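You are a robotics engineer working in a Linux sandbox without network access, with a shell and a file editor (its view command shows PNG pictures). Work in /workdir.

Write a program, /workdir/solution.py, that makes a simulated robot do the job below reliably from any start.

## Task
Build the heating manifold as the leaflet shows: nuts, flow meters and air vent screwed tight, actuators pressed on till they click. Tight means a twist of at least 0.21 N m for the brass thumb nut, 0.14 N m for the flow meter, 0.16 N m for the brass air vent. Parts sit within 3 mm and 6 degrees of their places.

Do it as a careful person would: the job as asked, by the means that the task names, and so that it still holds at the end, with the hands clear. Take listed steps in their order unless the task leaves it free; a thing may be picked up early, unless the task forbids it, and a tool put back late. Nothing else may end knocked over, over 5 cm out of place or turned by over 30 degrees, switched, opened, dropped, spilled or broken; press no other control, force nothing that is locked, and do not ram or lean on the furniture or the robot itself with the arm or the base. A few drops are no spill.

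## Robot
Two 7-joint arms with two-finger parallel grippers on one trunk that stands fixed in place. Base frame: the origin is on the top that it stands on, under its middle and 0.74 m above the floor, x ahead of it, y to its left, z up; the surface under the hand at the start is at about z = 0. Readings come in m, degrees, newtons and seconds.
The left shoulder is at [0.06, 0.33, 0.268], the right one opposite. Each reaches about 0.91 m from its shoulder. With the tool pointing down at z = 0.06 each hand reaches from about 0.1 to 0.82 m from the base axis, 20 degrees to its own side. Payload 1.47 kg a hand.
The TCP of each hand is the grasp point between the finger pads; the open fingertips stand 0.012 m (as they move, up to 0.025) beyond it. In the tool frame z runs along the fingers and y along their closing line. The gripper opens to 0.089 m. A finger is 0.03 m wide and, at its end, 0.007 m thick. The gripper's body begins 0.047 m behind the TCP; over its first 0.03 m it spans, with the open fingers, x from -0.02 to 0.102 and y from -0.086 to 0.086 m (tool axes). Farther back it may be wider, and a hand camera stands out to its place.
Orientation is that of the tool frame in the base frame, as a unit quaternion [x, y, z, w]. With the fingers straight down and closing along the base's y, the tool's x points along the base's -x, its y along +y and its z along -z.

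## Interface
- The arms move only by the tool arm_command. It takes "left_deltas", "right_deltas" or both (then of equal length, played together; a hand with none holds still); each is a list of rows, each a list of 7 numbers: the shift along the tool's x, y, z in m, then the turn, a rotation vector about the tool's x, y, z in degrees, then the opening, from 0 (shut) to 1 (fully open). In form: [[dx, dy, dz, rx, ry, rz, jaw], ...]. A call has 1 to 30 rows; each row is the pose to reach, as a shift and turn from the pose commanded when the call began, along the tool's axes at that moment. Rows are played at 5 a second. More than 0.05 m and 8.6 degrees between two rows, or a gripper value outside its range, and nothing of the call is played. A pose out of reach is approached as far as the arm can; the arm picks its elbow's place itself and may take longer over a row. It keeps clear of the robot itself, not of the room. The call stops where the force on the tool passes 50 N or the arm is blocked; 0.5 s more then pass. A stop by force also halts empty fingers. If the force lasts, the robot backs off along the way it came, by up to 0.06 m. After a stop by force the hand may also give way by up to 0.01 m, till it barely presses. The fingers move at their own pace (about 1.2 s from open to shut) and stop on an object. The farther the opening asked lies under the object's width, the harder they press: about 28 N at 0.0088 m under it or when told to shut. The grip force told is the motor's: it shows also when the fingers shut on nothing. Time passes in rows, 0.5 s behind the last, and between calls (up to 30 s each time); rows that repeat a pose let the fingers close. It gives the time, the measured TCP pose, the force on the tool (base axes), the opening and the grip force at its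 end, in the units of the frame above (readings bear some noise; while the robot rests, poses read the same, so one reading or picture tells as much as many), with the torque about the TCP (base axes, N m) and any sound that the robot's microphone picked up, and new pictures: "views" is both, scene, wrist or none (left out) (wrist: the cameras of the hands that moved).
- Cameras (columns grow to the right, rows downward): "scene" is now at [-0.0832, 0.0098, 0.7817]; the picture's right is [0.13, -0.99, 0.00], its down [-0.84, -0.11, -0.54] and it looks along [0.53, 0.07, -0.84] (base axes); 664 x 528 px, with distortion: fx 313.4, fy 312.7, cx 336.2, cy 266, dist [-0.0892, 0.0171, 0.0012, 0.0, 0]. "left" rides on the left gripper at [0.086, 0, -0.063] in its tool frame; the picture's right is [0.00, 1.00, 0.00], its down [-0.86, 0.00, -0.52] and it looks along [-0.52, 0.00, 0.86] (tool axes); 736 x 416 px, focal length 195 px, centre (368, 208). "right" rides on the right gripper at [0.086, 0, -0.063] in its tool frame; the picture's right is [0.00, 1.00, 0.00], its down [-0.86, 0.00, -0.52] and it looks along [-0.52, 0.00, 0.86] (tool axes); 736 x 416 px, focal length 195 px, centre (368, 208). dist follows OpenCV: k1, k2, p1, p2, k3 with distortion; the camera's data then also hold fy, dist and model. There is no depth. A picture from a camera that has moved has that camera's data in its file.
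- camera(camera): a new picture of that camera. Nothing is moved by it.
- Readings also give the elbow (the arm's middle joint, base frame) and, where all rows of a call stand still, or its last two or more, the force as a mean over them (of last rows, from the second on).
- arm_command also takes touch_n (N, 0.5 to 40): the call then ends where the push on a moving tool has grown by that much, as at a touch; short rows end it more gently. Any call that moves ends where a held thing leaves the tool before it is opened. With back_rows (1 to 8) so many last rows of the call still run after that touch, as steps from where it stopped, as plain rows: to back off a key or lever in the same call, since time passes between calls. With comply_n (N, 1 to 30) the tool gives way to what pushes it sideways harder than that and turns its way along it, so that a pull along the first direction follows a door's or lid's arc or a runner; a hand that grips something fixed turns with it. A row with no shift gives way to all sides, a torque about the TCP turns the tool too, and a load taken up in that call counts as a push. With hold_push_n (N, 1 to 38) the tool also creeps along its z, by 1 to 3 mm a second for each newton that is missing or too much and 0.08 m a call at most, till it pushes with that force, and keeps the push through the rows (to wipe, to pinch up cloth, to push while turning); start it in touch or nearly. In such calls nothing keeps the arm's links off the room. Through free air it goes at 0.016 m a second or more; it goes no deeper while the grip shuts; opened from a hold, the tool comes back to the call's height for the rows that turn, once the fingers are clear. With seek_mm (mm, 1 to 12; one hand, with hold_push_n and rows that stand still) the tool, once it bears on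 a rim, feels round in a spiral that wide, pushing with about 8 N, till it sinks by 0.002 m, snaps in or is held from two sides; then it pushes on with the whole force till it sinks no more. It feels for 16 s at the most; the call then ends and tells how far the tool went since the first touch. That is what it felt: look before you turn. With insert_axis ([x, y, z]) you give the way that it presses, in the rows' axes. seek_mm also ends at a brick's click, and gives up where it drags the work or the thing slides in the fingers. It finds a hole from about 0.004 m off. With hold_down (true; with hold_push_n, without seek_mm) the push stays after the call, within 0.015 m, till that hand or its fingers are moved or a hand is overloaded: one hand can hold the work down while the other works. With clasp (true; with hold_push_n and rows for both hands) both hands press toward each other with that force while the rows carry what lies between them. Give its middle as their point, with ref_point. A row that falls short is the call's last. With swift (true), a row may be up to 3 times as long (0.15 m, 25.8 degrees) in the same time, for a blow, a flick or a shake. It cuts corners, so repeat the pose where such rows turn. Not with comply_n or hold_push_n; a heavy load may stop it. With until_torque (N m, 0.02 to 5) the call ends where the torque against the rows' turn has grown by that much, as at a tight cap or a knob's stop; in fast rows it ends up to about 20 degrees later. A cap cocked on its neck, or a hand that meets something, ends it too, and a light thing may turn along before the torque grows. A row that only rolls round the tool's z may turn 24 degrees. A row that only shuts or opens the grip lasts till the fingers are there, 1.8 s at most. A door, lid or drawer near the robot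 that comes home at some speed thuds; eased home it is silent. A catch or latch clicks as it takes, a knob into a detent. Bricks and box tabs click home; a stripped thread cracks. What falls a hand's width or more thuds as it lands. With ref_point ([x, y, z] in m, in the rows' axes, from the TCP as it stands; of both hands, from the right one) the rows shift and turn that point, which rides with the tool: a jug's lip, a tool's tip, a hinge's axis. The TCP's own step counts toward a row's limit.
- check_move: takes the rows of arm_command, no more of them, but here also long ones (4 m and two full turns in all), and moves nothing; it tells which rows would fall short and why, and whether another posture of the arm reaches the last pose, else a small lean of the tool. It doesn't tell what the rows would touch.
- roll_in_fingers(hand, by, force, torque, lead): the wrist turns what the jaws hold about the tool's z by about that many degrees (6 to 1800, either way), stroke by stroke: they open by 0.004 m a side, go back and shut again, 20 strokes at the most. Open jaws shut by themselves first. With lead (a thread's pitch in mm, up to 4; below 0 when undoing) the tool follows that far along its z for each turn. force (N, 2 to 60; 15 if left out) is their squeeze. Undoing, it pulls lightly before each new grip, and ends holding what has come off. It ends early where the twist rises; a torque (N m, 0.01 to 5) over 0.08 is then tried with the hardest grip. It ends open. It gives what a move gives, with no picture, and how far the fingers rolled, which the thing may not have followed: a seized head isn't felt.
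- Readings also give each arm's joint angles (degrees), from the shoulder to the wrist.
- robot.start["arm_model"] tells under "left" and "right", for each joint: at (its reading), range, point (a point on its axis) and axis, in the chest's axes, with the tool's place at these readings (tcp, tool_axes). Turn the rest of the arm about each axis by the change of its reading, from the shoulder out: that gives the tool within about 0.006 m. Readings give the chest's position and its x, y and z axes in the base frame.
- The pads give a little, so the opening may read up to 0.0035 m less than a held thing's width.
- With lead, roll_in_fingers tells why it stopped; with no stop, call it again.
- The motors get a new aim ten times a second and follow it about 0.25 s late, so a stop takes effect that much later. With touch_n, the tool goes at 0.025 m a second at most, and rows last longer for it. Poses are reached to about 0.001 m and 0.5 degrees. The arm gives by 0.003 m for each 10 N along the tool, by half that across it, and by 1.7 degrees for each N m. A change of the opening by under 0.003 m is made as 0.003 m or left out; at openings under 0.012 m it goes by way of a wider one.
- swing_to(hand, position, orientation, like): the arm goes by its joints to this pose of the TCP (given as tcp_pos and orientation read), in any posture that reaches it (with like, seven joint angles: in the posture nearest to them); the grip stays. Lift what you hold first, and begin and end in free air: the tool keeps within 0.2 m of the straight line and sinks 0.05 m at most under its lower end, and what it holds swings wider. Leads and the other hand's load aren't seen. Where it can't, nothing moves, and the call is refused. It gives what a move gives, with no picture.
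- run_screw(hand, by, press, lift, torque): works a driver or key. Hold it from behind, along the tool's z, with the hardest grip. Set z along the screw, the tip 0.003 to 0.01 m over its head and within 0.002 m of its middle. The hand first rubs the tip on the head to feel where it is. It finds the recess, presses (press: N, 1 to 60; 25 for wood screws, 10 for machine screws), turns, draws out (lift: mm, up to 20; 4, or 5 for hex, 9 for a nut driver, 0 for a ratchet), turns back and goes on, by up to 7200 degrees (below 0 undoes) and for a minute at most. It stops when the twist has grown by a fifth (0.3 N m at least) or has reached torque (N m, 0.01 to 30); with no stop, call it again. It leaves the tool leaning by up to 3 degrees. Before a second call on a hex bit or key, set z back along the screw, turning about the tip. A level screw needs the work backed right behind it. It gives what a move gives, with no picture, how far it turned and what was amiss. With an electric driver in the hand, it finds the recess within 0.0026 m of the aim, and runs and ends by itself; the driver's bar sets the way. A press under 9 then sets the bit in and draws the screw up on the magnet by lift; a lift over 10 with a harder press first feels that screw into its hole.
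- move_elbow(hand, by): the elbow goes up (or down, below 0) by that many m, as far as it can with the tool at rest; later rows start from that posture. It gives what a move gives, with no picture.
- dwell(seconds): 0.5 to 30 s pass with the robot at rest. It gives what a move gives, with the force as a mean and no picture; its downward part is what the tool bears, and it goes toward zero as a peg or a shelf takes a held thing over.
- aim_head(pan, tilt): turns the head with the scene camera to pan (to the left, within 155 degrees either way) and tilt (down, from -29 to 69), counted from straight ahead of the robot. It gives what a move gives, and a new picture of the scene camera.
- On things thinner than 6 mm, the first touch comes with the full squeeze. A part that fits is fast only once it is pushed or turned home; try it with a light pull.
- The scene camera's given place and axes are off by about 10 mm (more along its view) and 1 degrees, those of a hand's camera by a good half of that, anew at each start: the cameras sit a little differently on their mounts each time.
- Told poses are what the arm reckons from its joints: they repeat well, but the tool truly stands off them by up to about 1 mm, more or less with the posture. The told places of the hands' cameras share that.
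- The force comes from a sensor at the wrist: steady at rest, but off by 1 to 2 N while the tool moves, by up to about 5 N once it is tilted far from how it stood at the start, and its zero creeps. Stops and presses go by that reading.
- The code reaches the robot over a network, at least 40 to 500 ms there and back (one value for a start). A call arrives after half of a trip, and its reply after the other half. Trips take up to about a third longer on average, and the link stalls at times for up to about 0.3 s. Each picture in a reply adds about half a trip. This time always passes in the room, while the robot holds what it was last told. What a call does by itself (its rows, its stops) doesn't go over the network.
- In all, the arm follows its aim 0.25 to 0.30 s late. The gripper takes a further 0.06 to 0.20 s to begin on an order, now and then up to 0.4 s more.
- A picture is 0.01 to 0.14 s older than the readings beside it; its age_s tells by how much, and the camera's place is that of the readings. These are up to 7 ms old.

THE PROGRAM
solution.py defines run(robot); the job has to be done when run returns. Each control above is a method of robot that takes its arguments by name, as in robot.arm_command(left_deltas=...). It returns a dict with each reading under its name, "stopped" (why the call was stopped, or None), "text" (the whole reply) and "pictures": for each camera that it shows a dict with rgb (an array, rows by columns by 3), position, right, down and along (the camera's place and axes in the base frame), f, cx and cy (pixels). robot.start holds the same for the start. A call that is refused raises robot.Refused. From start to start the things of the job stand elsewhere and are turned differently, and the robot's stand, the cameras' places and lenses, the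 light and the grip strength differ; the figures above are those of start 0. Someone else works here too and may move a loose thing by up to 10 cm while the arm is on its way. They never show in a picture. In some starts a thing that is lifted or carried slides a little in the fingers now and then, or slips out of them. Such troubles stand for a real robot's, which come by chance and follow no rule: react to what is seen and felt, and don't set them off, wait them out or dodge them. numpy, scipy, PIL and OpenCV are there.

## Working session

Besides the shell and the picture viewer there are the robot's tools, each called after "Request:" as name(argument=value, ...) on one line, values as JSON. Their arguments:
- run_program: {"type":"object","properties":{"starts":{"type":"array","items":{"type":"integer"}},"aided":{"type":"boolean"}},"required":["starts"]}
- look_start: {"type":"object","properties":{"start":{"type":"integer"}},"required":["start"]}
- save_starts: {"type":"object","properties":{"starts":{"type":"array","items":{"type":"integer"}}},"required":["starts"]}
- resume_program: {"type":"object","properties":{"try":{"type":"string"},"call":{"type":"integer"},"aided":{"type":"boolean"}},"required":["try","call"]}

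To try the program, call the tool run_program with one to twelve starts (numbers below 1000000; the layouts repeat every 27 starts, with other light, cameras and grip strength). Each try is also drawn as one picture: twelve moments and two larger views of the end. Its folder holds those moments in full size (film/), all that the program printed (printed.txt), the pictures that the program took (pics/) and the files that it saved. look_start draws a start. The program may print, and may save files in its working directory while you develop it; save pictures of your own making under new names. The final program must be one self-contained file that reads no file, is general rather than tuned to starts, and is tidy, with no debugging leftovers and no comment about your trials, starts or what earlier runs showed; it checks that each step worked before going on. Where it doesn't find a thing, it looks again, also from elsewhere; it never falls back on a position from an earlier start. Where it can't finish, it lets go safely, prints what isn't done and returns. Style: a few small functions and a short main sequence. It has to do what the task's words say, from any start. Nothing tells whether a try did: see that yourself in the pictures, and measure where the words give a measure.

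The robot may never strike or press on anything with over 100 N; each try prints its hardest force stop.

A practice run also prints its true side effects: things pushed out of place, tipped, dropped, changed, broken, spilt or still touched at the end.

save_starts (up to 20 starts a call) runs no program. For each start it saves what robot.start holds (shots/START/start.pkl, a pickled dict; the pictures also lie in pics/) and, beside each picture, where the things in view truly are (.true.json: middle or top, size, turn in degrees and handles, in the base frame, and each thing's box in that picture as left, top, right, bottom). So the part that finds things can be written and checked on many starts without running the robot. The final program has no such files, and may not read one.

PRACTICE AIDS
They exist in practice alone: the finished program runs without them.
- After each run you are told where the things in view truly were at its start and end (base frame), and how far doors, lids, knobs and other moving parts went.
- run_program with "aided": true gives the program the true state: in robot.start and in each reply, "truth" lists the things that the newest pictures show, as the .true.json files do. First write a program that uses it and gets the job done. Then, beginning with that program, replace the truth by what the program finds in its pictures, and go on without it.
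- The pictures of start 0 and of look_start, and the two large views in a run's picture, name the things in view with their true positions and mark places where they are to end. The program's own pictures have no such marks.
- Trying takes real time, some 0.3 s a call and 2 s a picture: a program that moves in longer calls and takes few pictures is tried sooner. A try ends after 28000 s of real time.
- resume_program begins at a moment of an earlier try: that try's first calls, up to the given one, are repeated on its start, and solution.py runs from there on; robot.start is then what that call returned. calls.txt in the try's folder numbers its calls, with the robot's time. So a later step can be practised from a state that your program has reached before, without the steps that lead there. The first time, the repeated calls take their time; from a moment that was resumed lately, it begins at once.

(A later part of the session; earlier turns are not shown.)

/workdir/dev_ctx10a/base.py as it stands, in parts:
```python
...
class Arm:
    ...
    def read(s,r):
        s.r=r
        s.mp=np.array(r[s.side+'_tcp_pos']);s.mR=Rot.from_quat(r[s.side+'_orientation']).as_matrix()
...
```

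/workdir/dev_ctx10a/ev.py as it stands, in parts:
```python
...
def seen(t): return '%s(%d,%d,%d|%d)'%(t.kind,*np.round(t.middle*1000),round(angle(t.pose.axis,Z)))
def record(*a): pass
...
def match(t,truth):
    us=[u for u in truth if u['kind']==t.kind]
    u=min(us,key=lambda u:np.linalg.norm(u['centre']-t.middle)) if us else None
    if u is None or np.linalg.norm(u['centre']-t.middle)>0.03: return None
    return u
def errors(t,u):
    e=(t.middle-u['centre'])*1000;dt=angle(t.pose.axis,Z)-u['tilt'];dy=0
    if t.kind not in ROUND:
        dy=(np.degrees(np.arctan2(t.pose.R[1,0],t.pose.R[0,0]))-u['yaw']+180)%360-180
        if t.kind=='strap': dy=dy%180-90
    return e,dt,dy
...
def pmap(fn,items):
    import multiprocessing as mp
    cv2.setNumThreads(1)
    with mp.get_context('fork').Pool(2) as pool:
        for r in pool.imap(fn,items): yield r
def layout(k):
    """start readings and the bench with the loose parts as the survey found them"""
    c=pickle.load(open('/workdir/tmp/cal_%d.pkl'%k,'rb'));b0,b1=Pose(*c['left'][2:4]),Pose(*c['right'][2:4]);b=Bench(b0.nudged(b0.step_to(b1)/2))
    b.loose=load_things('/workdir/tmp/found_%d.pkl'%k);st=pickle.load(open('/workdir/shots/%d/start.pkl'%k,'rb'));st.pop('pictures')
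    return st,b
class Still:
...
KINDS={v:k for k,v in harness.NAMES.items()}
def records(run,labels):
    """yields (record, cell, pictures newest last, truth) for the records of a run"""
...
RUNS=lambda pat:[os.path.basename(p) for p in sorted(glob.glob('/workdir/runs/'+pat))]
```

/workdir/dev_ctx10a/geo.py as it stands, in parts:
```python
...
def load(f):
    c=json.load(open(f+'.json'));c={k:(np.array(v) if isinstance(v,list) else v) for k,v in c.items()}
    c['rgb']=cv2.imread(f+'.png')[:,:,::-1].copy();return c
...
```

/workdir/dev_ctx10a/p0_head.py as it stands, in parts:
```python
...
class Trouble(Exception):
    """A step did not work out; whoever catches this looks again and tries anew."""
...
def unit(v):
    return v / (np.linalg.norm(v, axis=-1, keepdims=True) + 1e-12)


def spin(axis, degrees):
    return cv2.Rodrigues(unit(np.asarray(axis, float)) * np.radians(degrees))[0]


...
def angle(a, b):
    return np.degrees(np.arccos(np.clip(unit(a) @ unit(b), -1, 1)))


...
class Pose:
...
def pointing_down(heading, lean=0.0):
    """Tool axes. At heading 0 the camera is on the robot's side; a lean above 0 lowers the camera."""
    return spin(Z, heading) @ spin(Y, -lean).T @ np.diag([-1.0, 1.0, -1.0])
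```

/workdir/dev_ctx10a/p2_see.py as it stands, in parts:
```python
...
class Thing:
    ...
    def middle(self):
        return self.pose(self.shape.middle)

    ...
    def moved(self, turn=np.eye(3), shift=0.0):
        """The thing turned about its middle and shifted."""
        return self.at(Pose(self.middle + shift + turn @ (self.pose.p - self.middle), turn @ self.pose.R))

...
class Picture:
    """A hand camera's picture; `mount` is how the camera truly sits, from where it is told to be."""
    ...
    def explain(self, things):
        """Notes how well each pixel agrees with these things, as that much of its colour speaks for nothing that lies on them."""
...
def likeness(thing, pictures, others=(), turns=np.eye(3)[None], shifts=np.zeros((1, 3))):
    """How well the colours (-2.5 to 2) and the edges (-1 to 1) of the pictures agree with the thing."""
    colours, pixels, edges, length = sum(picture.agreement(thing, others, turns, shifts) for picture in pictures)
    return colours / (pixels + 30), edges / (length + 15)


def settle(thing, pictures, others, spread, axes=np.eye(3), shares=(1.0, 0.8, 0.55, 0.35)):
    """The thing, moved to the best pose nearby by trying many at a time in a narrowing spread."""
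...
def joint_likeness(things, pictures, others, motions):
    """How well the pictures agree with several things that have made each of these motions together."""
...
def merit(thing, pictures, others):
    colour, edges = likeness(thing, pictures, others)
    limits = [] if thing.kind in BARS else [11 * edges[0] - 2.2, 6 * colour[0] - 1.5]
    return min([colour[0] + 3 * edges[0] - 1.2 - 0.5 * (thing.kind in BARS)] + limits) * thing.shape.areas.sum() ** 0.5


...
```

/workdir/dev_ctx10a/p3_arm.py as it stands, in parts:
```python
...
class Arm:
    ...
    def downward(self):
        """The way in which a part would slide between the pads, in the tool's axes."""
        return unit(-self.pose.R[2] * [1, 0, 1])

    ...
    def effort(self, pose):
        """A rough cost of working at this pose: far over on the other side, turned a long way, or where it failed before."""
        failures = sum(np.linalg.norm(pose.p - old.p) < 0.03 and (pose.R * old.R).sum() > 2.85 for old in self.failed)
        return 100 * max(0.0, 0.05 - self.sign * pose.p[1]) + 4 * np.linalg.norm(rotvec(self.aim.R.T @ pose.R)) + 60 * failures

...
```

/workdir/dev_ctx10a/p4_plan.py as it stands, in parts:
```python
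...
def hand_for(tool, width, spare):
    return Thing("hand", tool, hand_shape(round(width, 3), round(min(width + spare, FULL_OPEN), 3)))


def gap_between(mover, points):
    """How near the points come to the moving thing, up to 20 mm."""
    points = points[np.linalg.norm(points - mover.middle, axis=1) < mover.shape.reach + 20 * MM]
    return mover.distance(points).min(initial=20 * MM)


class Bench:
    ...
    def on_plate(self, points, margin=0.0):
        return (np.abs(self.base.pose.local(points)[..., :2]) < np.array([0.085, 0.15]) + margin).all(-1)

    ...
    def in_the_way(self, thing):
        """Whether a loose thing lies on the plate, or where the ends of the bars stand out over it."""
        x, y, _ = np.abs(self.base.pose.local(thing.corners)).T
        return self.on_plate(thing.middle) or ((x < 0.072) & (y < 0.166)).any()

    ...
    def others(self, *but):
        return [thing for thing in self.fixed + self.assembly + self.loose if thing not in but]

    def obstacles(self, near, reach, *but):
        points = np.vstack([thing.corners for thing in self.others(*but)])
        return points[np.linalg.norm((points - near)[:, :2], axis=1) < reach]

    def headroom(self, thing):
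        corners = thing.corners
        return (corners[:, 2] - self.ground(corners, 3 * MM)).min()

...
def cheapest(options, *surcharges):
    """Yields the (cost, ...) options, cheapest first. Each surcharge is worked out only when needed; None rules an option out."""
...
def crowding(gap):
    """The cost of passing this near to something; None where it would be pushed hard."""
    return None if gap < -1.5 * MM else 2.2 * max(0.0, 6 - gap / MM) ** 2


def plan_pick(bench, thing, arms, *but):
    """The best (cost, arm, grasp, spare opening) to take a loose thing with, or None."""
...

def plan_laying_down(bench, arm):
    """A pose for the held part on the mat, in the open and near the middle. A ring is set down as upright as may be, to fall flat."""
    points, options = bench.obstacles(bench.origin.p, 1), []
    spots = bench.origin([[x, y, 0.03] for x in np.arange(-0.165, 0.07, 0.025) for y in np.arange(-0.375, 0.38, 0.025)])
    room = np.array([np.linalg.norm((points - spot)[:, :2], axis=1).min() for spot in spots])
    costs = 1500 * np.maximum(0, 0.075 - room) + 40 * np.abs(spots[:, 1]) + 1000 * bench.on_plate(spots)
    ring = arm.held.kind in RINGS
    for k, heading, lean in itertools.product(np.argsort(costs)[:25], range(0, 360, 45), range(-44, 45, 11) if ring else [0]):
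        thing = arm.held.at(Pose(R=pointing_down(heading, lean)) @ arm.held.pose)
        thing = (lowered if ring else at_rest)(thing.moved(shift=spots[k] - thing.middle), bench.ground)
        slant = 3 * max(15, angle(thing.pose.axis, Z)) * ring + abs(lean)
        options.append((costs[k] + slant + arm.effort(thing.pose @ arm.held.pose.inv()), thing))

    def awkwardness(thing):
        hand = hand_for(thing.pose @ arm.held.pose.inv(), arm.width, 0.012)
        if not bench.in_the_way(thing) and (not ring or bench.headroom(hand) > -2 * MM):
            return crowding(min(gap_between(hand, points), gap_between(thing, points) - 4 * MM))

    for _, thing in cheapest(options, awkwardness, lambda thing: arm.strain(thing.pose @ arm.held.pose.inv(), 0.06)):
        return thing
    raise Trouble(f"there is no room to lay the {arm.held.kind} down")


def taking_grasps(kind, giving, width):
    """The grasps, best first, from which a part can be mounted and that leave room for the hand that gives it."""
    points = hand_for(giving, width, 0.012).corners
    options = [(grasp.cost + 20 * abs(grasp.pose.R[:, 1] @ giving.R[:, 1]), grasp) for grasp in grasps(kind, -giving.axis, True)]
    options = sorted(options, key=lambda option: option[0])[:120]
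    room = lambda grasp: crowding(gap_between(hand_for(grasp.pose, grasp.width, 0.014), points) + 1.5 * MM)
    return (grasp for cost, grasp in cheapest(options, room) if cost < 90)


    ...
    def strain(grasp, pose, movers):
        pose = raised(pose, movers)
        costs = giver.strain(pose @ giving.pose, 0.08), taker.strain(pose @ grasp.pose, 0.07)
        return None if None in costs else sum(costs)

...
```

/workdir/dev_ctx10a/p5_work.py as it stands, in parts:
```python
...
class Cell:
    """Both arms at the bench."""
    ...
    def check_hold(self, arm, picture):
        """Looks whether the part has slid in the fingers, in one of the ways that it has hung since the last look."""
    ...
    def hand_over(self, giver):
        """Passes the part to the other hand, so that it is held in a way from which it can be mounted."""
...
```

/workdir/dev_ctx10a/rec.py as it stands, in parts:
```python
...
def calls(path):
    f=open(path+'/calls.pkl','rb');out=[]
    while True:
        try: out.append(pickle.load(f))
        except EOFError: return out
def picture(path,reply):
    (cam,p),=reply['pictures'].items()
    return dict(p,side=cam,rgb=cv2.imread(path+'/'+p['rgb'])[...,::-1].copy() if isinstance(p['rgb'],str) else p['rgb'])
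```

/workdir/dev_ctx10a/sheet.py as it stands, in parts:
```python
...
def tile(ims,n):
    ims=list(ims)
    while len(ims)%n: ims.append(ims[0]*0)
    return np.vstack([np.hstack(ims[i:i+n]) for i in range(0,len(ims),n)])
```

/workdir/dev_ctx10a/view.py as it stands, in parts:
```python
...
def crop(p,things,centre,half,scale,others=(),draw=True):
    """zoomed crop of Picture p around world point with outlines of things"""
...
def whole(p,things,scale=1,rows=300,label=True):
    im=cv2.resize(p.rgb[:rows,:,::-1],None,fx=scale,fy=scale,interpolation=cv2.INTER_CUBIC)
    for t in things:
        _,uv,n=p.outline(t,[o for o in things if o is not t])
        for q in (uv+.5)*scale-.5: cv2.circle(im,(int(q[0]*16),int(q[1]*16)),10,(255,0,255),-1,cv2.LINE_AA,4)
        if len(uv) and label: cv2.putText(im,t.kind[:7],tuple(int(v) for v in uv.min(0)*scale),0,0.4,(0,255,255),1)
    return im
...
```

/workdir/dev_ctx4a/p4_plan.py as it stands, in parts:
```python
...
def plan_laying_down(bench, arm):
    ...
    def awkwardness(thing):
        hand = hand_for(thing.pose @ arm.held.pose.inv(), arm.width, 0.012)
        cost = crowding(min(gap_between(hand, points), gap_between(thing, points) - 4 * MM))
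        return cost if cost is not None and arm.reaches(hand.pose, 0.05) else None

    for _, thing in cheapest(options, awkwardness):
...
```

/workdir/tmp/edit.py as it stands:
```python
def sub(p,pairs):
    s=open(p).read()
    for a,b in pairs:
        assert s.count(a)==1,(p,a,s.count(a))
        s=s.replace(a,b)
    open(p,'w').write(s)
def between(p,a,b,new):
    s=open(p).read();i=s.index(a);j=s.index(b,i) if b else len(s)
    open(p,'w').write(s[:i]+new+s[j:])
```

View /workdir/tmp/a.png

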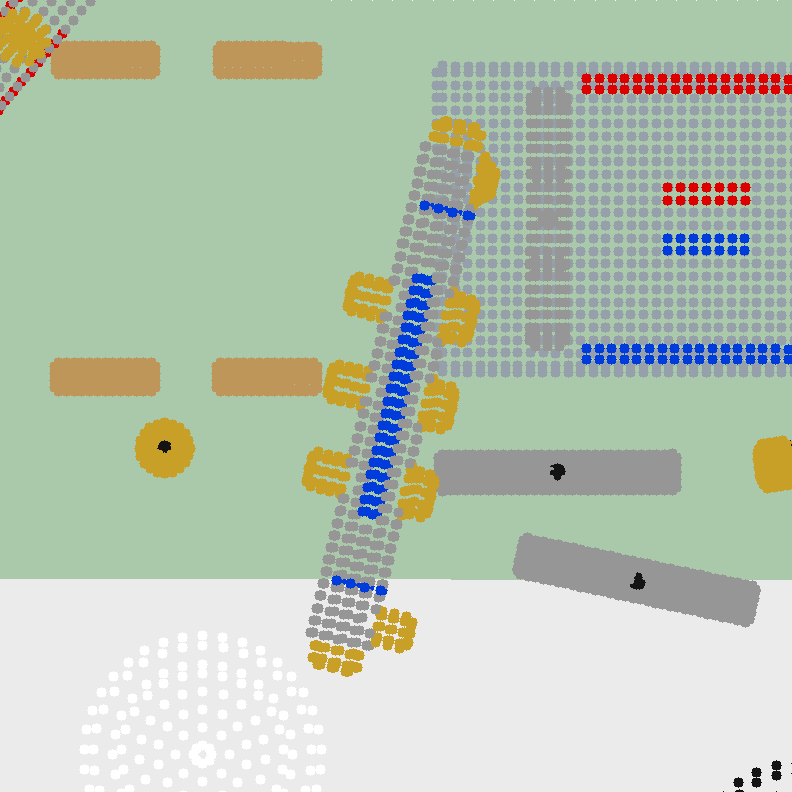

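```bash
cd /workdir; export OMP_NUM_THREADS=1 OPENBLAS_NUM_THREADS=1; cat > tmp/piv.py <<'E'
exec(open('/workdir/dev/ev.py').read())
def one(run):
    out=[]
    for r,c,t,pics,truth in records(run,('hold',)):
        if t.kind in ROUND: continue
        p=pics[-1]
        moves=[p.tool@Pose(Z*by*MM,spin(Y,turn))@p.tool.inv() for turn in range(-45,46,3) for by in (0,3,6,9)]
        turns=np.array([turn for turn in range(-45,46,3) for by in (0,3,6,9)])
        s=joint_likeness([t],[p],[],moves)
        k=s.argmax();base=s[np.abs(turns)<=3].max()
        new=t.at(moves[k]@t.pose)
        f=fit(new,[p],[],(0.003,0.0005,0.003,0.005,0.05,0.005),(3,2,2),p.tool.R)
        sc=lambda t:float(np.ravel(likeness(t,[p]))@[1,2])
        out.append('%s %d %s turn %d gain %.2f exact %.2f fit %.2f base %.2f'%(run,r['n'],t.kind,turns[k],s[k]-base,sc(new)-base,sc(f)-base,base) if s[k]-base>0.05 else '')
    return out
n=0
for o in pmap(one,RUNS('028_*')+RUNS('027_*')):
    n+=len(o)
    for l in o:
        if l: print(l)
print(n)
E
time python3 tmp/piv.py; python3 - <<'E'
import sys;sys.path.insert(0,'/workdir/dev')
import rec
cs=rec.calls('/workdir/runs/028_start221')
print([t for t in cs[187][2]['truth'] if 'strap' in t['name']])
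E
```

```text
028_start219 95 blue bar turn 24 gain 0.61 exact 0.78 fit 0.80 base 1.33
027_start192 363 blue bar turn -21 gain 0.13 exact 0.32 fit 0.44 base 1.29
027_start192 367 blue bar turn 6 gain 0.06 exact 0.06 fit 0.18 base 1.58
027_start192 381 blue bar turn 6 gain 0.14 exact 0.13 fit 0.21 base 1.51
027_start192 649 blue bar turn 9 gain 0.08 exact -0.00 fit 0.02 base 1.98
027_start194 98 red bar turn 12 gain 0.18 exact 0.19 fit 0.21 base 1.24
027_start195 93 blue bar turn 6 gain 0.05 exact 0.10 fit 0.07 base 2.04
027_start201 240 red bar turn -6 gain 0.10 exact -0.06 fit -0.07 base 2.36
027_start215 116 red bar turn -6 gain 0.12 exact 0.18 fit 0.20 base 2.05
027_start215 263 strap turn -9 gain 0.05 exact 0.31 fit 0.46 base 2.56
217
[{'name': 'clamp strap', 'centre': [0.247, 0.194, 0.014], 'size': [0.02, 0.132, 0.015], 'yaw': -54.0, 'tilt': 3, 'foot_top_z': [0.003, 0.025]}, {'name': 'clamp strap', 'centre': [0.382, 0.086, 0.089], 'size': [0.02, 0.132, 0.015], 'yaw': -63.0, 'tilt': 133, 'foot_top_z': [0.077, 0.102]}]
real	0m46.762s
user	1m29.328s
sys	0m1.033s
```

```bash
cd /workdir; export OMP_NUM_THREADS=1 OPENBLAS_NUM_THREADS=1; cat > tmp/e11a.py <<'E'
exec(open('/workdir/tmp/edit.py').read())
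between('/workdir/dev/p5_work.py','    def check_hold(','    def hand_over(','''    def check_hold(self, arm, picture):
        """Looks whether the part has slid in the fingers, in one of the ways that it has hung since the last look, or swivelled."""
        thing, ways = arm.held.at(picture.tool @ arm.held.pose), (arm.hanging, unit(arm.hanging + arm.downward()), arm.downward())
        slips = [(way * by * MM, 0) for way in ways for by in range(19)]
        slips += [(Z * by * MM, way * turn) for by in (0, 3, 6, 9) for way in (-1, 1) for turn in range(12, 46, 3) if thing.kind not in ROUND]
        scores = joint_likeness([thing], [picture], [], [picture.tool @ Pose(slide, spin(Y, turn)) @ picture.tool.inv() for slide, turn in slips])
        slide, turn = slips[scores.argmax()]
        slid = scores.max() > scores[[np.linalg.norm(slide) < 3.5 * MM and not turn for slide, turn in slips]].max() + 0.25
        record("hold", thing, arm)
        note("hold", seen(thing), likeness(thing, [picture]), arm.width / MM, *(["SLID", slide / MM, turn, scores.max() - scores[0]] * int(slid)))
        if slid:
            arm.held.pose = Pose(0.8 * slide, spin(Y, turn)) @ arm.held.pose
        if slid and turn:
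            thing = fit(thing.at(picture.tool @ arm.held.pose), [picture], [], (0.003, 0.0005, 0.003, 0.005, 0.05, 0.005), axes=picture.tool.R)
            arm.held.pose = picture.tool.inv() @ thing.pose
        arm.hanging = arm.downward()

''')
E
python3 tmp/e11a.py; cat > tmp/piv2.py <<'E'
exec(open('/workdir/dev/ev.py').read())
for r,c,t,pics,truth in records('028_start219',('hold',)):
    if r['n']!=95: continue
    a=c.arms[r['side']=='right'];p=pics[-1];a.hanging=Z;a.downward=lambda:Z;a.width=.067
    note=print
    c.check_hold(a,p);n=t.at(p.tool@a.held.pose);u=match(n,truth);print(errors(n,u),u)
    cv2.imwrite('/workdir/tmp/a.png',np.vstack([view.whole(p,[t],1.5,416),view.whole(p,[n],1.5,416)]))
E
python3 tmp/piv2.py
```

```text
hold blue bar(258,226,96|83) (array([1.20969548]), array([0.0526525])) 67.0 SLID [0. 0. 9.] 24 0.6283062073426833
(array([ 2.42398933, -0.59390888, -1.42737043]), np.float64(-0.4597847527559793), np.float64(0.7650943658686629)) {'name': 'blue return bar', 'centre': [0.26, 0.224, 0.081], 'size': [0.31, 0.032, 0.075], 'yaw': 169.0, 'tilt': 83, 'foot_top_z': [-0.002, 0.165], 'kind': 'blue bar'}
```

View /workdir/tmp/a.png

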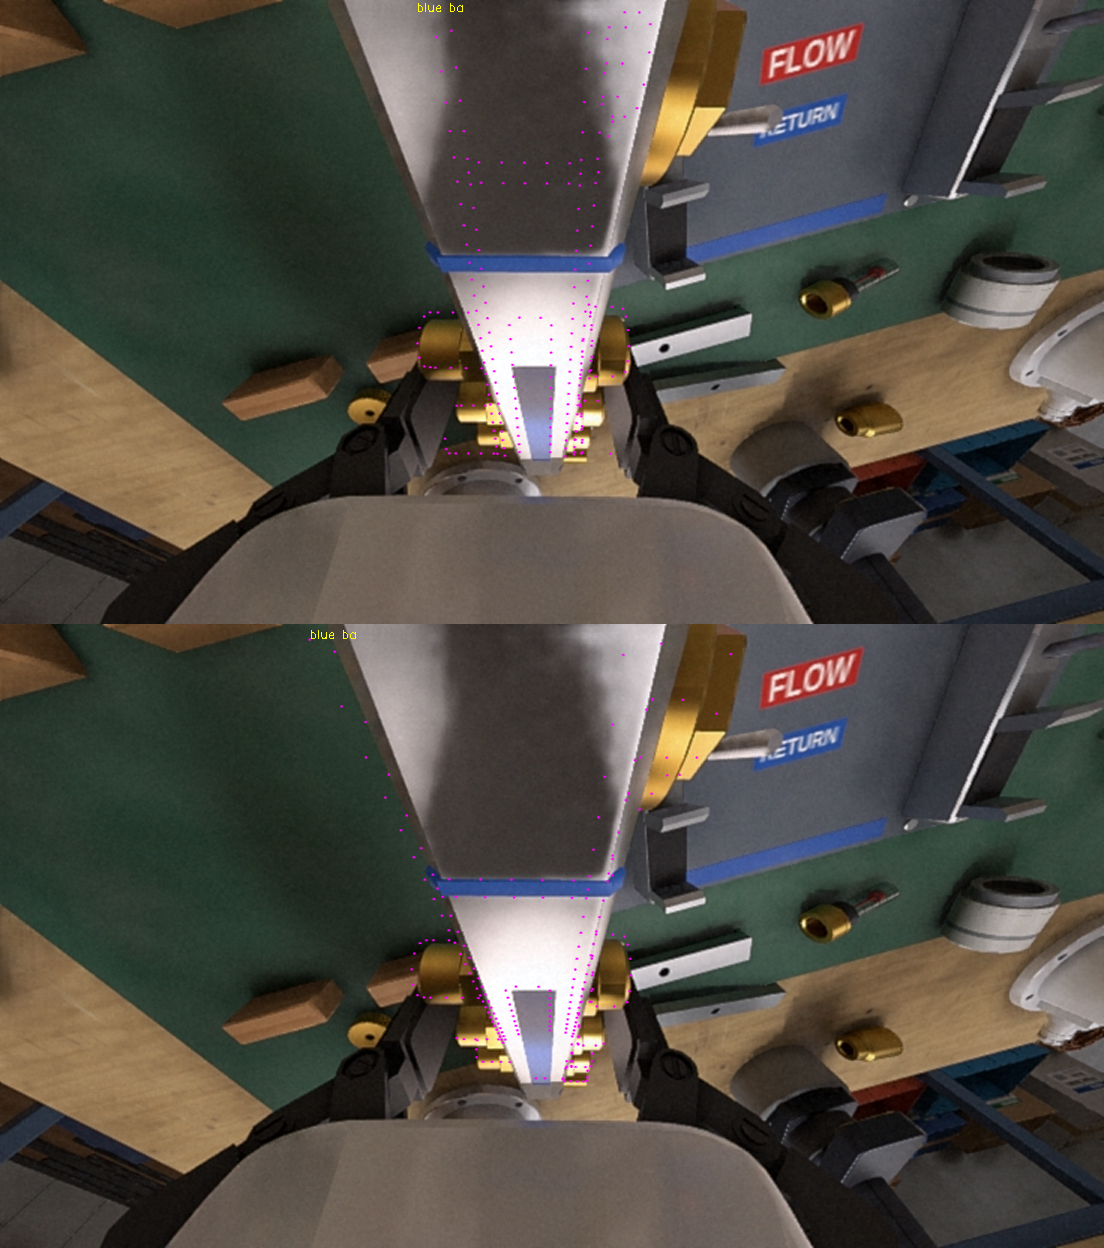

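```bash
cd /workdir; export OMP_NUM_THREADS=1 OPENBLAS_NUM_THREADS=1; cat > tmp/e11b.py <<'E'
exec(open('/workdir/tmp/edit.py').read())
sub('/workdir/dev/p5_work.py',[("for turn in range(12, 46, 3) if","for turn in range(6, 46, 3) if")])
between('/workdir/dev/p4_plan.py','def plan_laying_down(','def taking_grasps(','''def plan_laying_down(bench, arm):
    """A pose for the held part on the mat, in the open and near the middle. A ring is set down as upright as may be, to fall flat."""
    points, ring, options = bench.obstacles(bench.origin.p, 1), arm.held.kind in RINGS, []
    spots, taken = bench.origin([[x, y, 0.03] for x in np.arange(-0.165, 0.07, 0.02) for y in np.arange(-0.4, 0.41, 0.02)]), cKDTree(points[:, :2])
    for heading, lean in itertools.product(range(0, 360, 45 if ring else 15), range(-44, 45, 11) if ring else [0]):
        thing = arm.held.at(Pose(R=pointing_down(heading, lean)) @ arm.held.pose)
        footprint = (thing.corners - thing.middle)[::len(thing.corners) // 40, :2]
        room = taken.query(spots[:, None, :2] + footprint)[0].min(1)
        costs = 1500 * np.maximum(0, 0.06 - room) + 40 * np.abs(spots[:, 1]) + 1000 * bench.on_plate(spots)
        for k in np.argsort(costs)[:12]:
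            laid = (lowered if ring else at_rest)(thing.moved(shift=spots[k] - thing.middle), bench.ground)
            slant = 3 * max(15, angle(laid.pose.axis, Z)) * ring + abs(lean)
            options.append((costs[k] + slant + arm.effort(laid.pose @ arm.held.pose.inv()), laid))

    def awkwardness(thing):
        hand = hand_for(thing.pose @ arm.held.pose.inv(), arm.width, 0.012)
        gap = min(gap_between(hand, points), gap_between(thing, points) - 4 * MM, bench.headroom(hand) + 8 * MM)
        return 2.2 * max(0.0, 6 - gap / MM) ** 2 + 1000 * bench.in_the_way(thing)

    for _, thing in cheapest(options, awkwardness, lambda thing: arm.strain(thing.pose @ arm.held.pose.inv(), 0.06)):
        return thing
    raise Trouble(f"there is no room to lay the {arm.held.kind} down")


''')
E
python3 tmp/e11b.py; cat > tmp/lay.py <<'E'
exec(open('/workdir/dev/ev.py').read())
def one(k):
    st,b=layout(k);arms=[Arm(Still(st),s) for s in('left','right')];out=[]
    for t in list(b.loose):
        if t.kind in('collar','actuator','meter') and any(o[0]==t.kind for o in out): continue
        pl=plan_pick(b,t,arms)
        if not pl: continue
        _,a,g,_=pl;a.held=t.at(g.pose.inv());a.width=g.width;a.aim=t.pose@g.pose;b.loose.remove(t);t0=time.time()
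        try:
            n=plan_laying_down(b,a);pts=b.obstacles(b.origin.p,1);h=hand_for(n.pose@g.pose,a.width,.012)
            out.append((t.kind,round(gap_between(n,pts)/MM),round(gap_between(h,pts)/MM),round(b.headroom(h)/MM),round(time.time()-t0,1)))
        except Trouble as e: out.append((t.kind,'FAIL'))
        b.loose.append(t);a.held=None
    return k,out
for k,o in pmap(one,[3,5,9,17,0,22]): print(k,o)
E
time python3 tmp/lay.py
```

```text
3 [('blue bar', 17, 10, 3, 0.9), ('red bar', 20, 20, 28, 0.8), ('strap', 20, 20, 7, 0.9), ('actuator', 20, 20, 12, 0.9), ('strap', 20, 20, 5, 0.9), ('red thermometer', 20, 20, 20, 1.0), ('blue thermometer', 20, 20, 20, 0.9), ('vent', 20, 20, 2, 0.7), ('collar', 20, 20, 2, 2.1), ('nut', 20, 20, 9, 2.1), ('nut', 20, 17, 6, 1.9), ('meter', 20, 20, 4, 0.8)]
5 [('blue bar', 10, 20, 28, 1.0), ('red bar', 20, 6, 3, 0.8), ('actuator', 20, 20, 7, 0.7), ('strap', 20, 20, 4, 0.8), ('strap', 20, 20, 4, 0.8), ('red thermometer', 20, 20, 20, 0.8), ('vent', 20, 20, 3, 0.8), ('collar', 20, 10, 6, 1.9), ('blue thermometer', 20, 20, 15, 1.0), ('nut', 20, 20, 5, 2.1), ('meter', 20, 20, 3, 0.8), ('nut', 20, 20, 4, 2.3)]
9 [('blue bar', 20, 20, 28, 0.7), ('red bar', 20, 20, 28, 0.8), ('actuator', 20, 20, 7, 0.7), ('strap', 20, 20, 7, 0.7), ('strap', 20, 20, 8, 0.7), ('red thermometer', 20, 20, 20, 0.7), ('blue thermometer', 20, 20, 20, 0.7), ('vent', 20, 20, 3, 0.7), ('nut', 20, 20, 5, 1.7), ('collar', 20, 20, 4, 1.8), ('nut', 20, 20, 8, 1.9), ('meter', 20, 20, 3, 0.7)]
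17 [('blue bar', 20, 20, 59, 0.9), ('red bar', 19, 20, 59, 0.8), ('strap', 20, 20, 8, 0.8), ('strap', 20, 20, 8, 0.8), ('actuator', 20, 20, 4, 0.7), ('red thermometer', 20, 20, 20, 0.6), ('blue thermometer', 20, 20, 20, 0.7), ('vent', 20, 20, 2, 0.7), ('collar', 20, 20, 8, 1.9), ('nut', 20, 17, 6, 1.9), ('nut', 20, 20, 6, 1.8), ('meter', 20, 20, 3, 0.7)]
0 [('red bar', 20, 20, 28, 0.8), ('blue bar', 20, 15, 28, 1.0), ('strap', 20, 20, 4, 0.8), ('actuator', 20, 20, 6, 0.7), ('strap', 20, 20, 8, 0.8), ('red thermometer', 20, 20, 20, 0.8), ('collar', 20, 8, 6, 2.3), ('blue thermometer', 20, 20, 14, 0.8), ('vent', 20, 20, 4, 1.0), ('nut', 20, 20, 5, 2.2), ('nut', 20, 20, 6, 2.2), ('meter', 20, 20, 4, 0.9)]
22 [('blue bar', 20, 20, 28, 1.4), ('red bar', 20, 20, 28, 0.9), ('actuator', 20, 16, 7, 0.8), ('strap', 20, 9, 4, 0.8), ('red thermometer', 20, 20, 17, 0.7), ('strap', 20, 20, 5, 0.8), ('blue thermometer', 20, 20, 17, 0.9), ('vent', 20, 20, 3, 0.8), ('collar', 20, 20, 2, 2.1), ('nut', 20, 12, 5, 2.4), ('nut', 20, 20, 5, 2.1), ('meter', 20, 9, 9, 0.8)]
real	1m5.732s
user	1m59.396s
sys	0m0.196s
```

```bash
cd /workdir; export OMP_NUM_THREADS=1 OPENBLAS_NUM_THREADS=1; python3 - <<'E'
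exec(open('/workdir/tmp/edit.py').read())
sub('/workdir/dev/p4_plan.py',[('''        gap = min(gap_between(hand, points), gap_between(thing, points) - 4 * MM, bench.headroom(hand) + 8 * MM)
        return 2.2 * max(0.0, 6 - gap / MM) ** 2 + 1000 * bench.in_the_way(thing)
''','''        cost = crowding(min(gap_between(hand, points), gap_between(thing, points) - 4 * MM))
        return (500 if cost is None else cost) + 1000 * bench.in_the_way(thing) + 1000 * (bench.headroom(hand) < -2 * MM)
''')])
E
cat > tmp/dropl.py <<'E'
exec(open('/workdir/dev/ev.py').read())
def scene(run,ns):
    """cell (from the latest snapshot before the calls) and pictures of these call numbers"""
    path='/workdir/runs/'+run;cs=rec.calls(path);ok=[c for c in cs if 'refused' not in c[2]]
    snaps=[];f=open(path+'/records.pkl','rb')
    while True:
        try: snaps.append(pickle.load(f))
        except EOFError: break
    snaps+=[pickle.load(open(p,'rb')) for p in glob.glob(path+'/state_*.pkl')]
    r=min((s for s in snaps if s['n']>=ns[-1]),key=lambda s:s['n'])
    c=Cell.__new__(Cell);c.arms=[types.SimpleNamespace(side=s) for s in('left','right')];harness.load(globals(),c,r)
    pics=[];truth=[]
    for n in ns:
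        d=rec.picture(path,ok[n][2]);a=c.arms[d['side']=='right']
        w=next(x[2][d['side']+'_grip_width'] for x in ok[n::-1] if d['side']+'_grip_width' in x[2])
        pics.append(Picture(d,w,a.mount));truth+=[dict(t,kind=KINDS.get(t['name'],t['name'])) for t in ok[n][2].get('truth',[])]
    return c,pics,truth
E
cat > tmp/st1.py <<'E'
exec(open('/workdir/tmp/dropl.py').read())
ims=[]
for ns in [(185,187),(192,194),(207,209),(211,213),(340,342),(386,388)]:
    c,pics,truth=scene('028_start221',ns);b=c.bench;b.loose=[t for t in b.loose if t.kind!='strap']
    for p in pics: p.explain(b.assembly)
    us={tuple(u['centre']):u for u in truth if u['kind']=='strap' and u['centre'][2]>.04}
    for u in us.values():
        if u['tilt']<3: continue
        best=[]
        for ax in range(0,360,10):
            R=spin(Z,u['yaw']+90);R=spin(R@spin(Z,ax)@X,u['tilt'])@R
            if abs(R[2,0])>.8: continue
            for yaw in (0,):
                t=Thing('strap',Pose(R=R));d=R[:,0]*[1,1,0];a=np.degrees(np.arctan2(d[1],d[0]))
                t=t.moved(spin(Z,u['yaw']+90-a),u['centre']-t.middle);best.append((float(np.ravel(likeness(t,pics,b.others()))@[1,2]),t))
        t=max(best,key=lambda x:x[0])[1];t=fit(settle(t,pics,b.others(),np.array([.001,.001,.001,.1,.03,.03]),t.pose.R),pics,b.others(),spans=(3,2,2))
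        print(ns,u['centre'],u['tilt'],u['foot_top_z'],seen(t),np.ravel(likeness(t,pics,b.others())).round(2),round(merit(t,pics,b.others()),3),'pitch %.0f'%np.degrees(np.arcsin(t.pose.R[2,0])))
        ims+=[view.crop(p,[t],t.middle,110,1.6,b.others()) for p in pics]
cv2.imwrite('/workdir/tmp/a.png',view.tile(ims,4))
E
time python3 tmp/st1.py
```

```text
(185, 187) [0.382, 0.086, 0.089] 133 [0.077, 0.102] strap(382,86,88|135) [0.98 0.66] 0.166 pitch 0
(192, 194) [0.382, 0.086, 0.089] 133 [0.077, 0.102] strap(384,86,91|138) [0.97 0.59] 0.144 pitch 1
(207, 209) [0.383, 0.09, 0.088] 155 [0.057, 0.119] strap(384,92,87|163) [0.19 0.5 ] -0.035 pitch -17
(211, 213) [0.383, 0.09, 0.088] 155 [0.057, 0.119] strap(384,91,88|164) [0.28 0.45] 0.017 pitch -7
(340, 342) [0.383, 0.09, 0.088] 157 [0.058, 0.118] strap(384,91,87|161) [0.4  0.62] 0.083 pitch -19
(386, 388) [0.405, 0.156, 0.061] 35 [0.017, 0.105] strap(403,159,60|35) [-0.    0.47] -0.142 pitch -35
(386, 388) [0.409, -0.037, 0.085] 180 [0.077, 0.092] strap(408,-36,87|177) [0.15 0.54] -0.056 pitch 2
real	0m10.836s
user	0m10.693s
sys	0m0.127s
```

View /workdir/tmp/a.png

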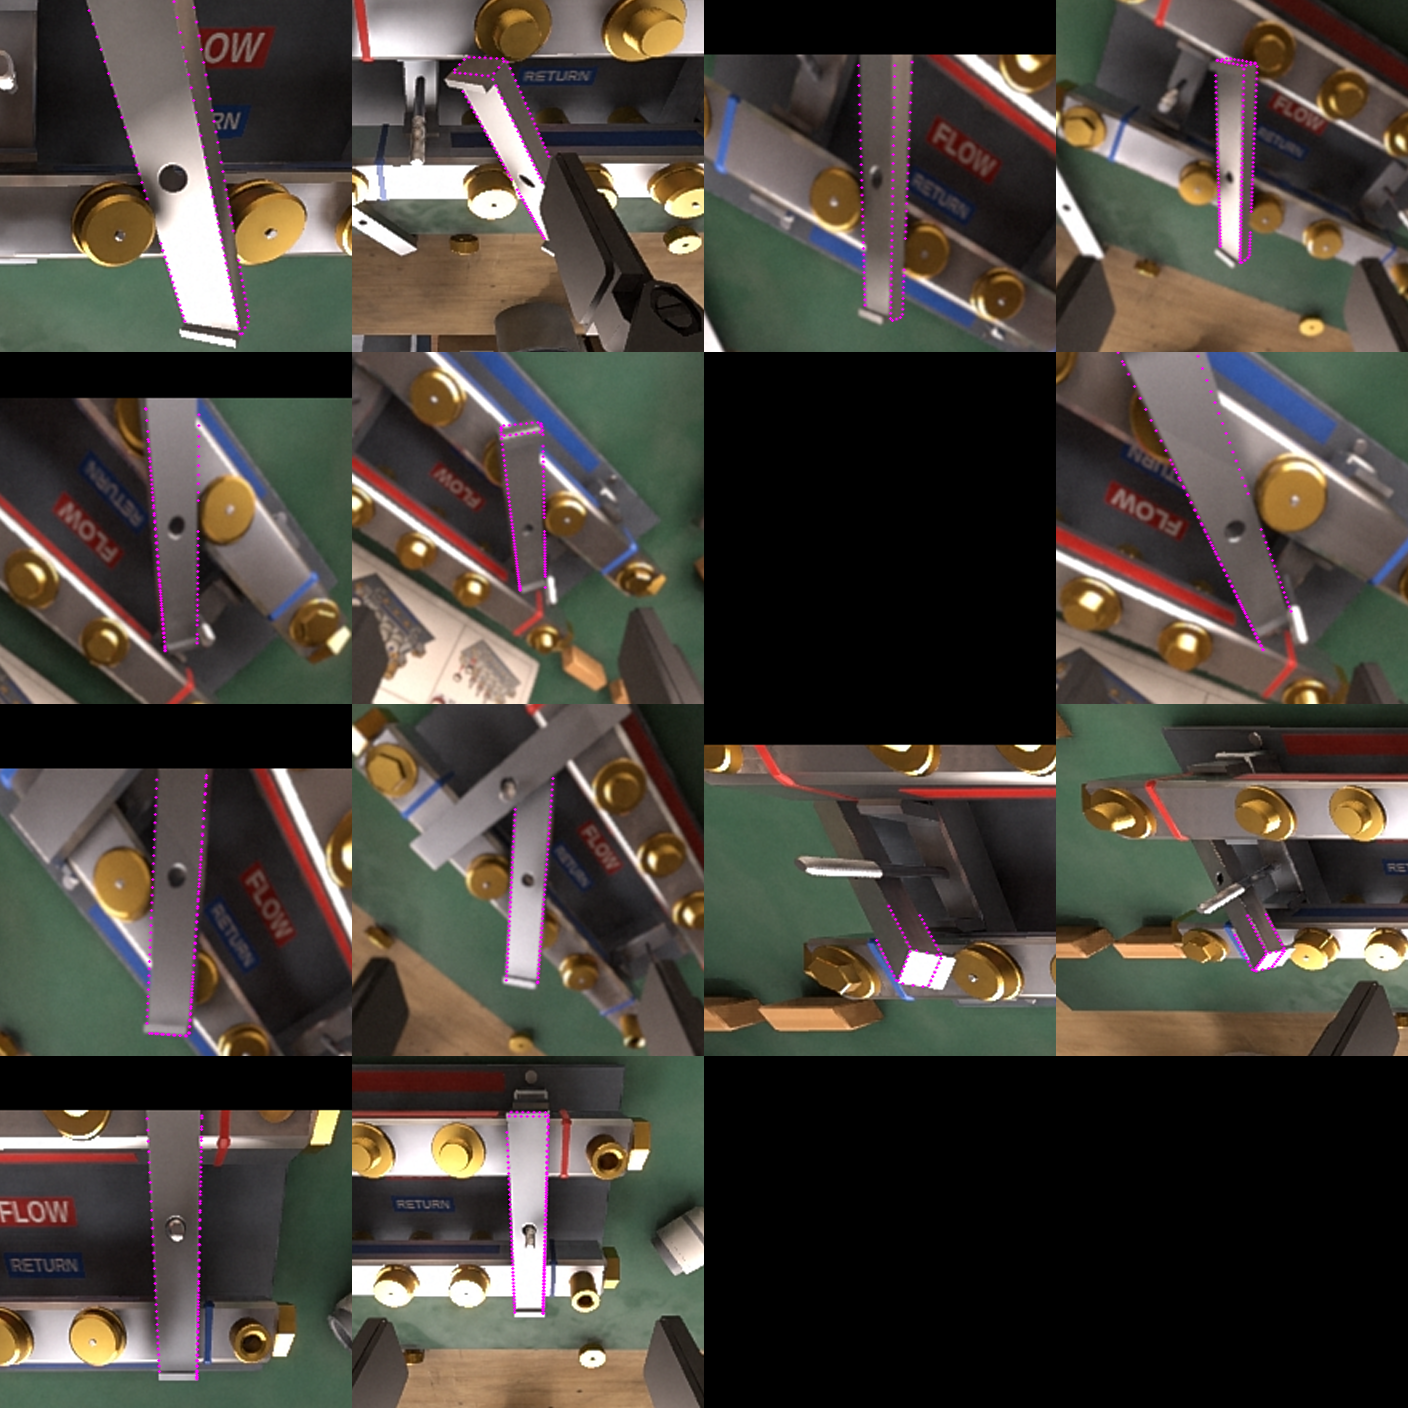

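```bash
cd /workdir; export OMP_NUM_THREADS=1 OPENBLAS_NUM_THREADS=1; python3 tmp/slips.py '02[4578]_*' 2>&1 | tail -40; cat tmp/slips.py
```

```text
import sys,glob,re;sys.path.insert(0,'/workdir/dev')
import rec,numpy as np
for p in sorted(glob.glob('/workdir/runs/'+sys.argv[1]+'_*')):
    L=open(p+'/notes.txt').read().split('\n')
    sl=[(i,int(l[1:].split()[0]),l.split('the ')[1][:-8]) for i,l in enumerate(L) if l.endswith('slipped')]
    if not sl: continue
    cs=[c for c in rec.calls(p) if 'refused' not in c[2]];b=np.array(eval(re.search(r'base (\[.*?\])',L[0])[1]))
    for i,n,kind in sl:
        name,kw,r=cs[n];side='left' if 'left_deltas' in kw or kw.get('hand')=='left' else 'right'
        pos=np.array(r[side+'_tcp_pos'])*1000;rel=pos-[b[0],b[1],0]
        nxt=next((l for l in L[i+1:] if ' take ' in l),'')
        print(p[-3:],n,kind,rel.round().astype(int),'ON' if abs(rel[0])<85 and abs(rel[1])<160 else '',(r.get('stopped') or '')[11:18],len(kw.get(side+'_deltas',[])),'|',re.sub(r'\{.*?\}| tilt.*','',nxt)[:60])
```

```bash
cd /workdir; export OMP_NUM_THREADS=1 OPENBLAS_NUM_THREADS=1; python3 tmp/slips.py '02[4578]' 2>&1 | tail -40; grep -n "slid\|slip" runs/028_start221/printed.txt | head; python3 tmp/cl.py 028_start221 177 180
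```

```text
149 160 strap [-113  150  169]  row 4 ( 14 | [177 385s] take strap(181,131,17|180) right
149 234 nut [  85 -191  107]  row 4 ( 4 | [247 519s] take nut(437,-189,16|0) right
149 617 actuator [ 155 -380  108]  row 4 ( 4 | [630 1955s] take actuator(374,-349,30|90) right
149 692 actuator [  36 -406  107]  row 4 ( 4 | [704 2107s] take actuator(375,-383,30|90) right
151 69 red bar [-38 378 248]  row 4 ( 14 | [82 215s] take blue bar(360,343,51|0) left
151 465 meter [-239 -200   95]  row 4 ( 4 | [477 1328s] take meter(141,-116,13|85) left
162 210 nut [-133 -212  160]  row 7 ( 19 | [230 536s] take nut(195,88,7|13) left
165 89 blue bar [-115  107  105]  row 4 ( 4 | [110 289s] take blue bar(250,176,38|89) left
167 66 blue bar [  1 246 136]  row 4 ( 4 | [78 220s] take blue bar(411,293,52|0) left
167 306 meter [-112 -412  108]  row 4 ( 4 | [318 1031s] take meter(293,-364,19|97) right
167 422 meter [ -28 -324   55]  row 4 ( 4 | [437 1458s] take meter(351,-281,21|97) right
167 425 meter [ -28 -325   80]  row 3 ( 6 | [437 1458s] take meter(351,-281,21|97) right
179 190 nut [ -88 -187  107]  row 4 ( 4 | [209 490s] take nut(320,-186,16|0) right
179 738 actuator [-160    9  108]  row 4 ( 4 | [755 2232s] take actuator(428,-376,29|90) right
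187 548 vent [ 101 -328  196]  row 4 ( 21 | [560 1719s] take vent(457,-349,29|101) right
192 90 blue bar [-114  107  105]  row 4 ( 4 | [103 296s] take blue bar(254,181,38|89) left
192 110 blue bar [-74 135 179] ON row 4 ( 15 | [123 341s] take blue bar(267,247,38|53) left
192 129 blue bar [-90 256 129]  row 4 ( 4 | [142 387s] take red bar(421,462,46|0) left
194 275 nut [-164    3  106]  row 4 ( 4 | [287 854s] take nut(243,54,16|0) left
194 374 meter [-175 -395  111]  row 4 ( 4 | [390 1358s] take meter(216,-368,18|102) left
195 294 meter [ -71 -289  108]  row 4 ( 4 | [306 1077s] take meter(321,-344,20|97) right
195 313 meter [ -61 -262  213]  row 5 ( 29 | [325 1114s] take meter(244,-380,20|97) right
195 676 actuator [ -11 -336  108]  row 4 ( 4 | [688 2079s] take actuator(395,-380,30|90) right
201 544 meter [-179 -272  144]  row 3 ( 22 | [565 1630s] take meter(428,-300,20|97) right
206 68 blue bar [-35  51 213] ON row 12  15 | [85 240s] take blue bar(319,59,49|42) left
206 190 strap [-139  137  169]  row 5 ( 14 | [202 452s] take strap(199,145,11|6) left
206 421 meter [ -91 -252  108]  row 4 ( 4 | [433 1361s] take meter(382,-243,20|97) right
207 353 strap [-170 -122  105]  row 4 ( 4 | [365 846s] take strap(191,-11,12|3) right
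215 93 red bar [ 45   0 147] ON row 4 ( 5 | [105 320s] take red bar(403,-1,67|55) left
215 162 red bar [-168  -48  130]  row 4 ( 4 | [174 486s] take red bar(190,-49,47|0) right
215 214 strap [-221   33  105]  row 4 ( 4 | [230 601s] take strap(140,29,11|5) left
221 179 strap [  0  86 160] ON row 16  16 | [194 478s] take strap(385,88,97|85) left
228 140 strap [-174   98  107]  row 4 ( 4 | [152 397s] take strap(236,95,16|0) left
228 608 vent [-304 -178  101]  row 4 ( 4 | [622 2019s] take vent(92,-203,15|90) right
231 589 actuator [ -32 -460   97]  row 4 ( 4 | [601 1896s] take actuator(288,-407,20|90) right
231 713 actuator [  99 -217  339]  row 10  25 | [726 2159s] take actuator(618,-220,30|90) right
177 came camera=right 
178 arm_ right_d=1 [272.9, -95.2, 106.1] tilt0 F [0.1, 0.1, -0.8] w20.0 j [59, -18, -12, 157, -5, 41, -28] 
179 arm_ right_d=16 [409.1, 136.0, 160.0] tilt0 F [0.1, 0.1, -0.3] w8.4 j [61, 25, -10, 95, 5, 60, 50]  stopped in row 16 (right hand): the held thing left the tool; the commanded pose is now the measured one
```

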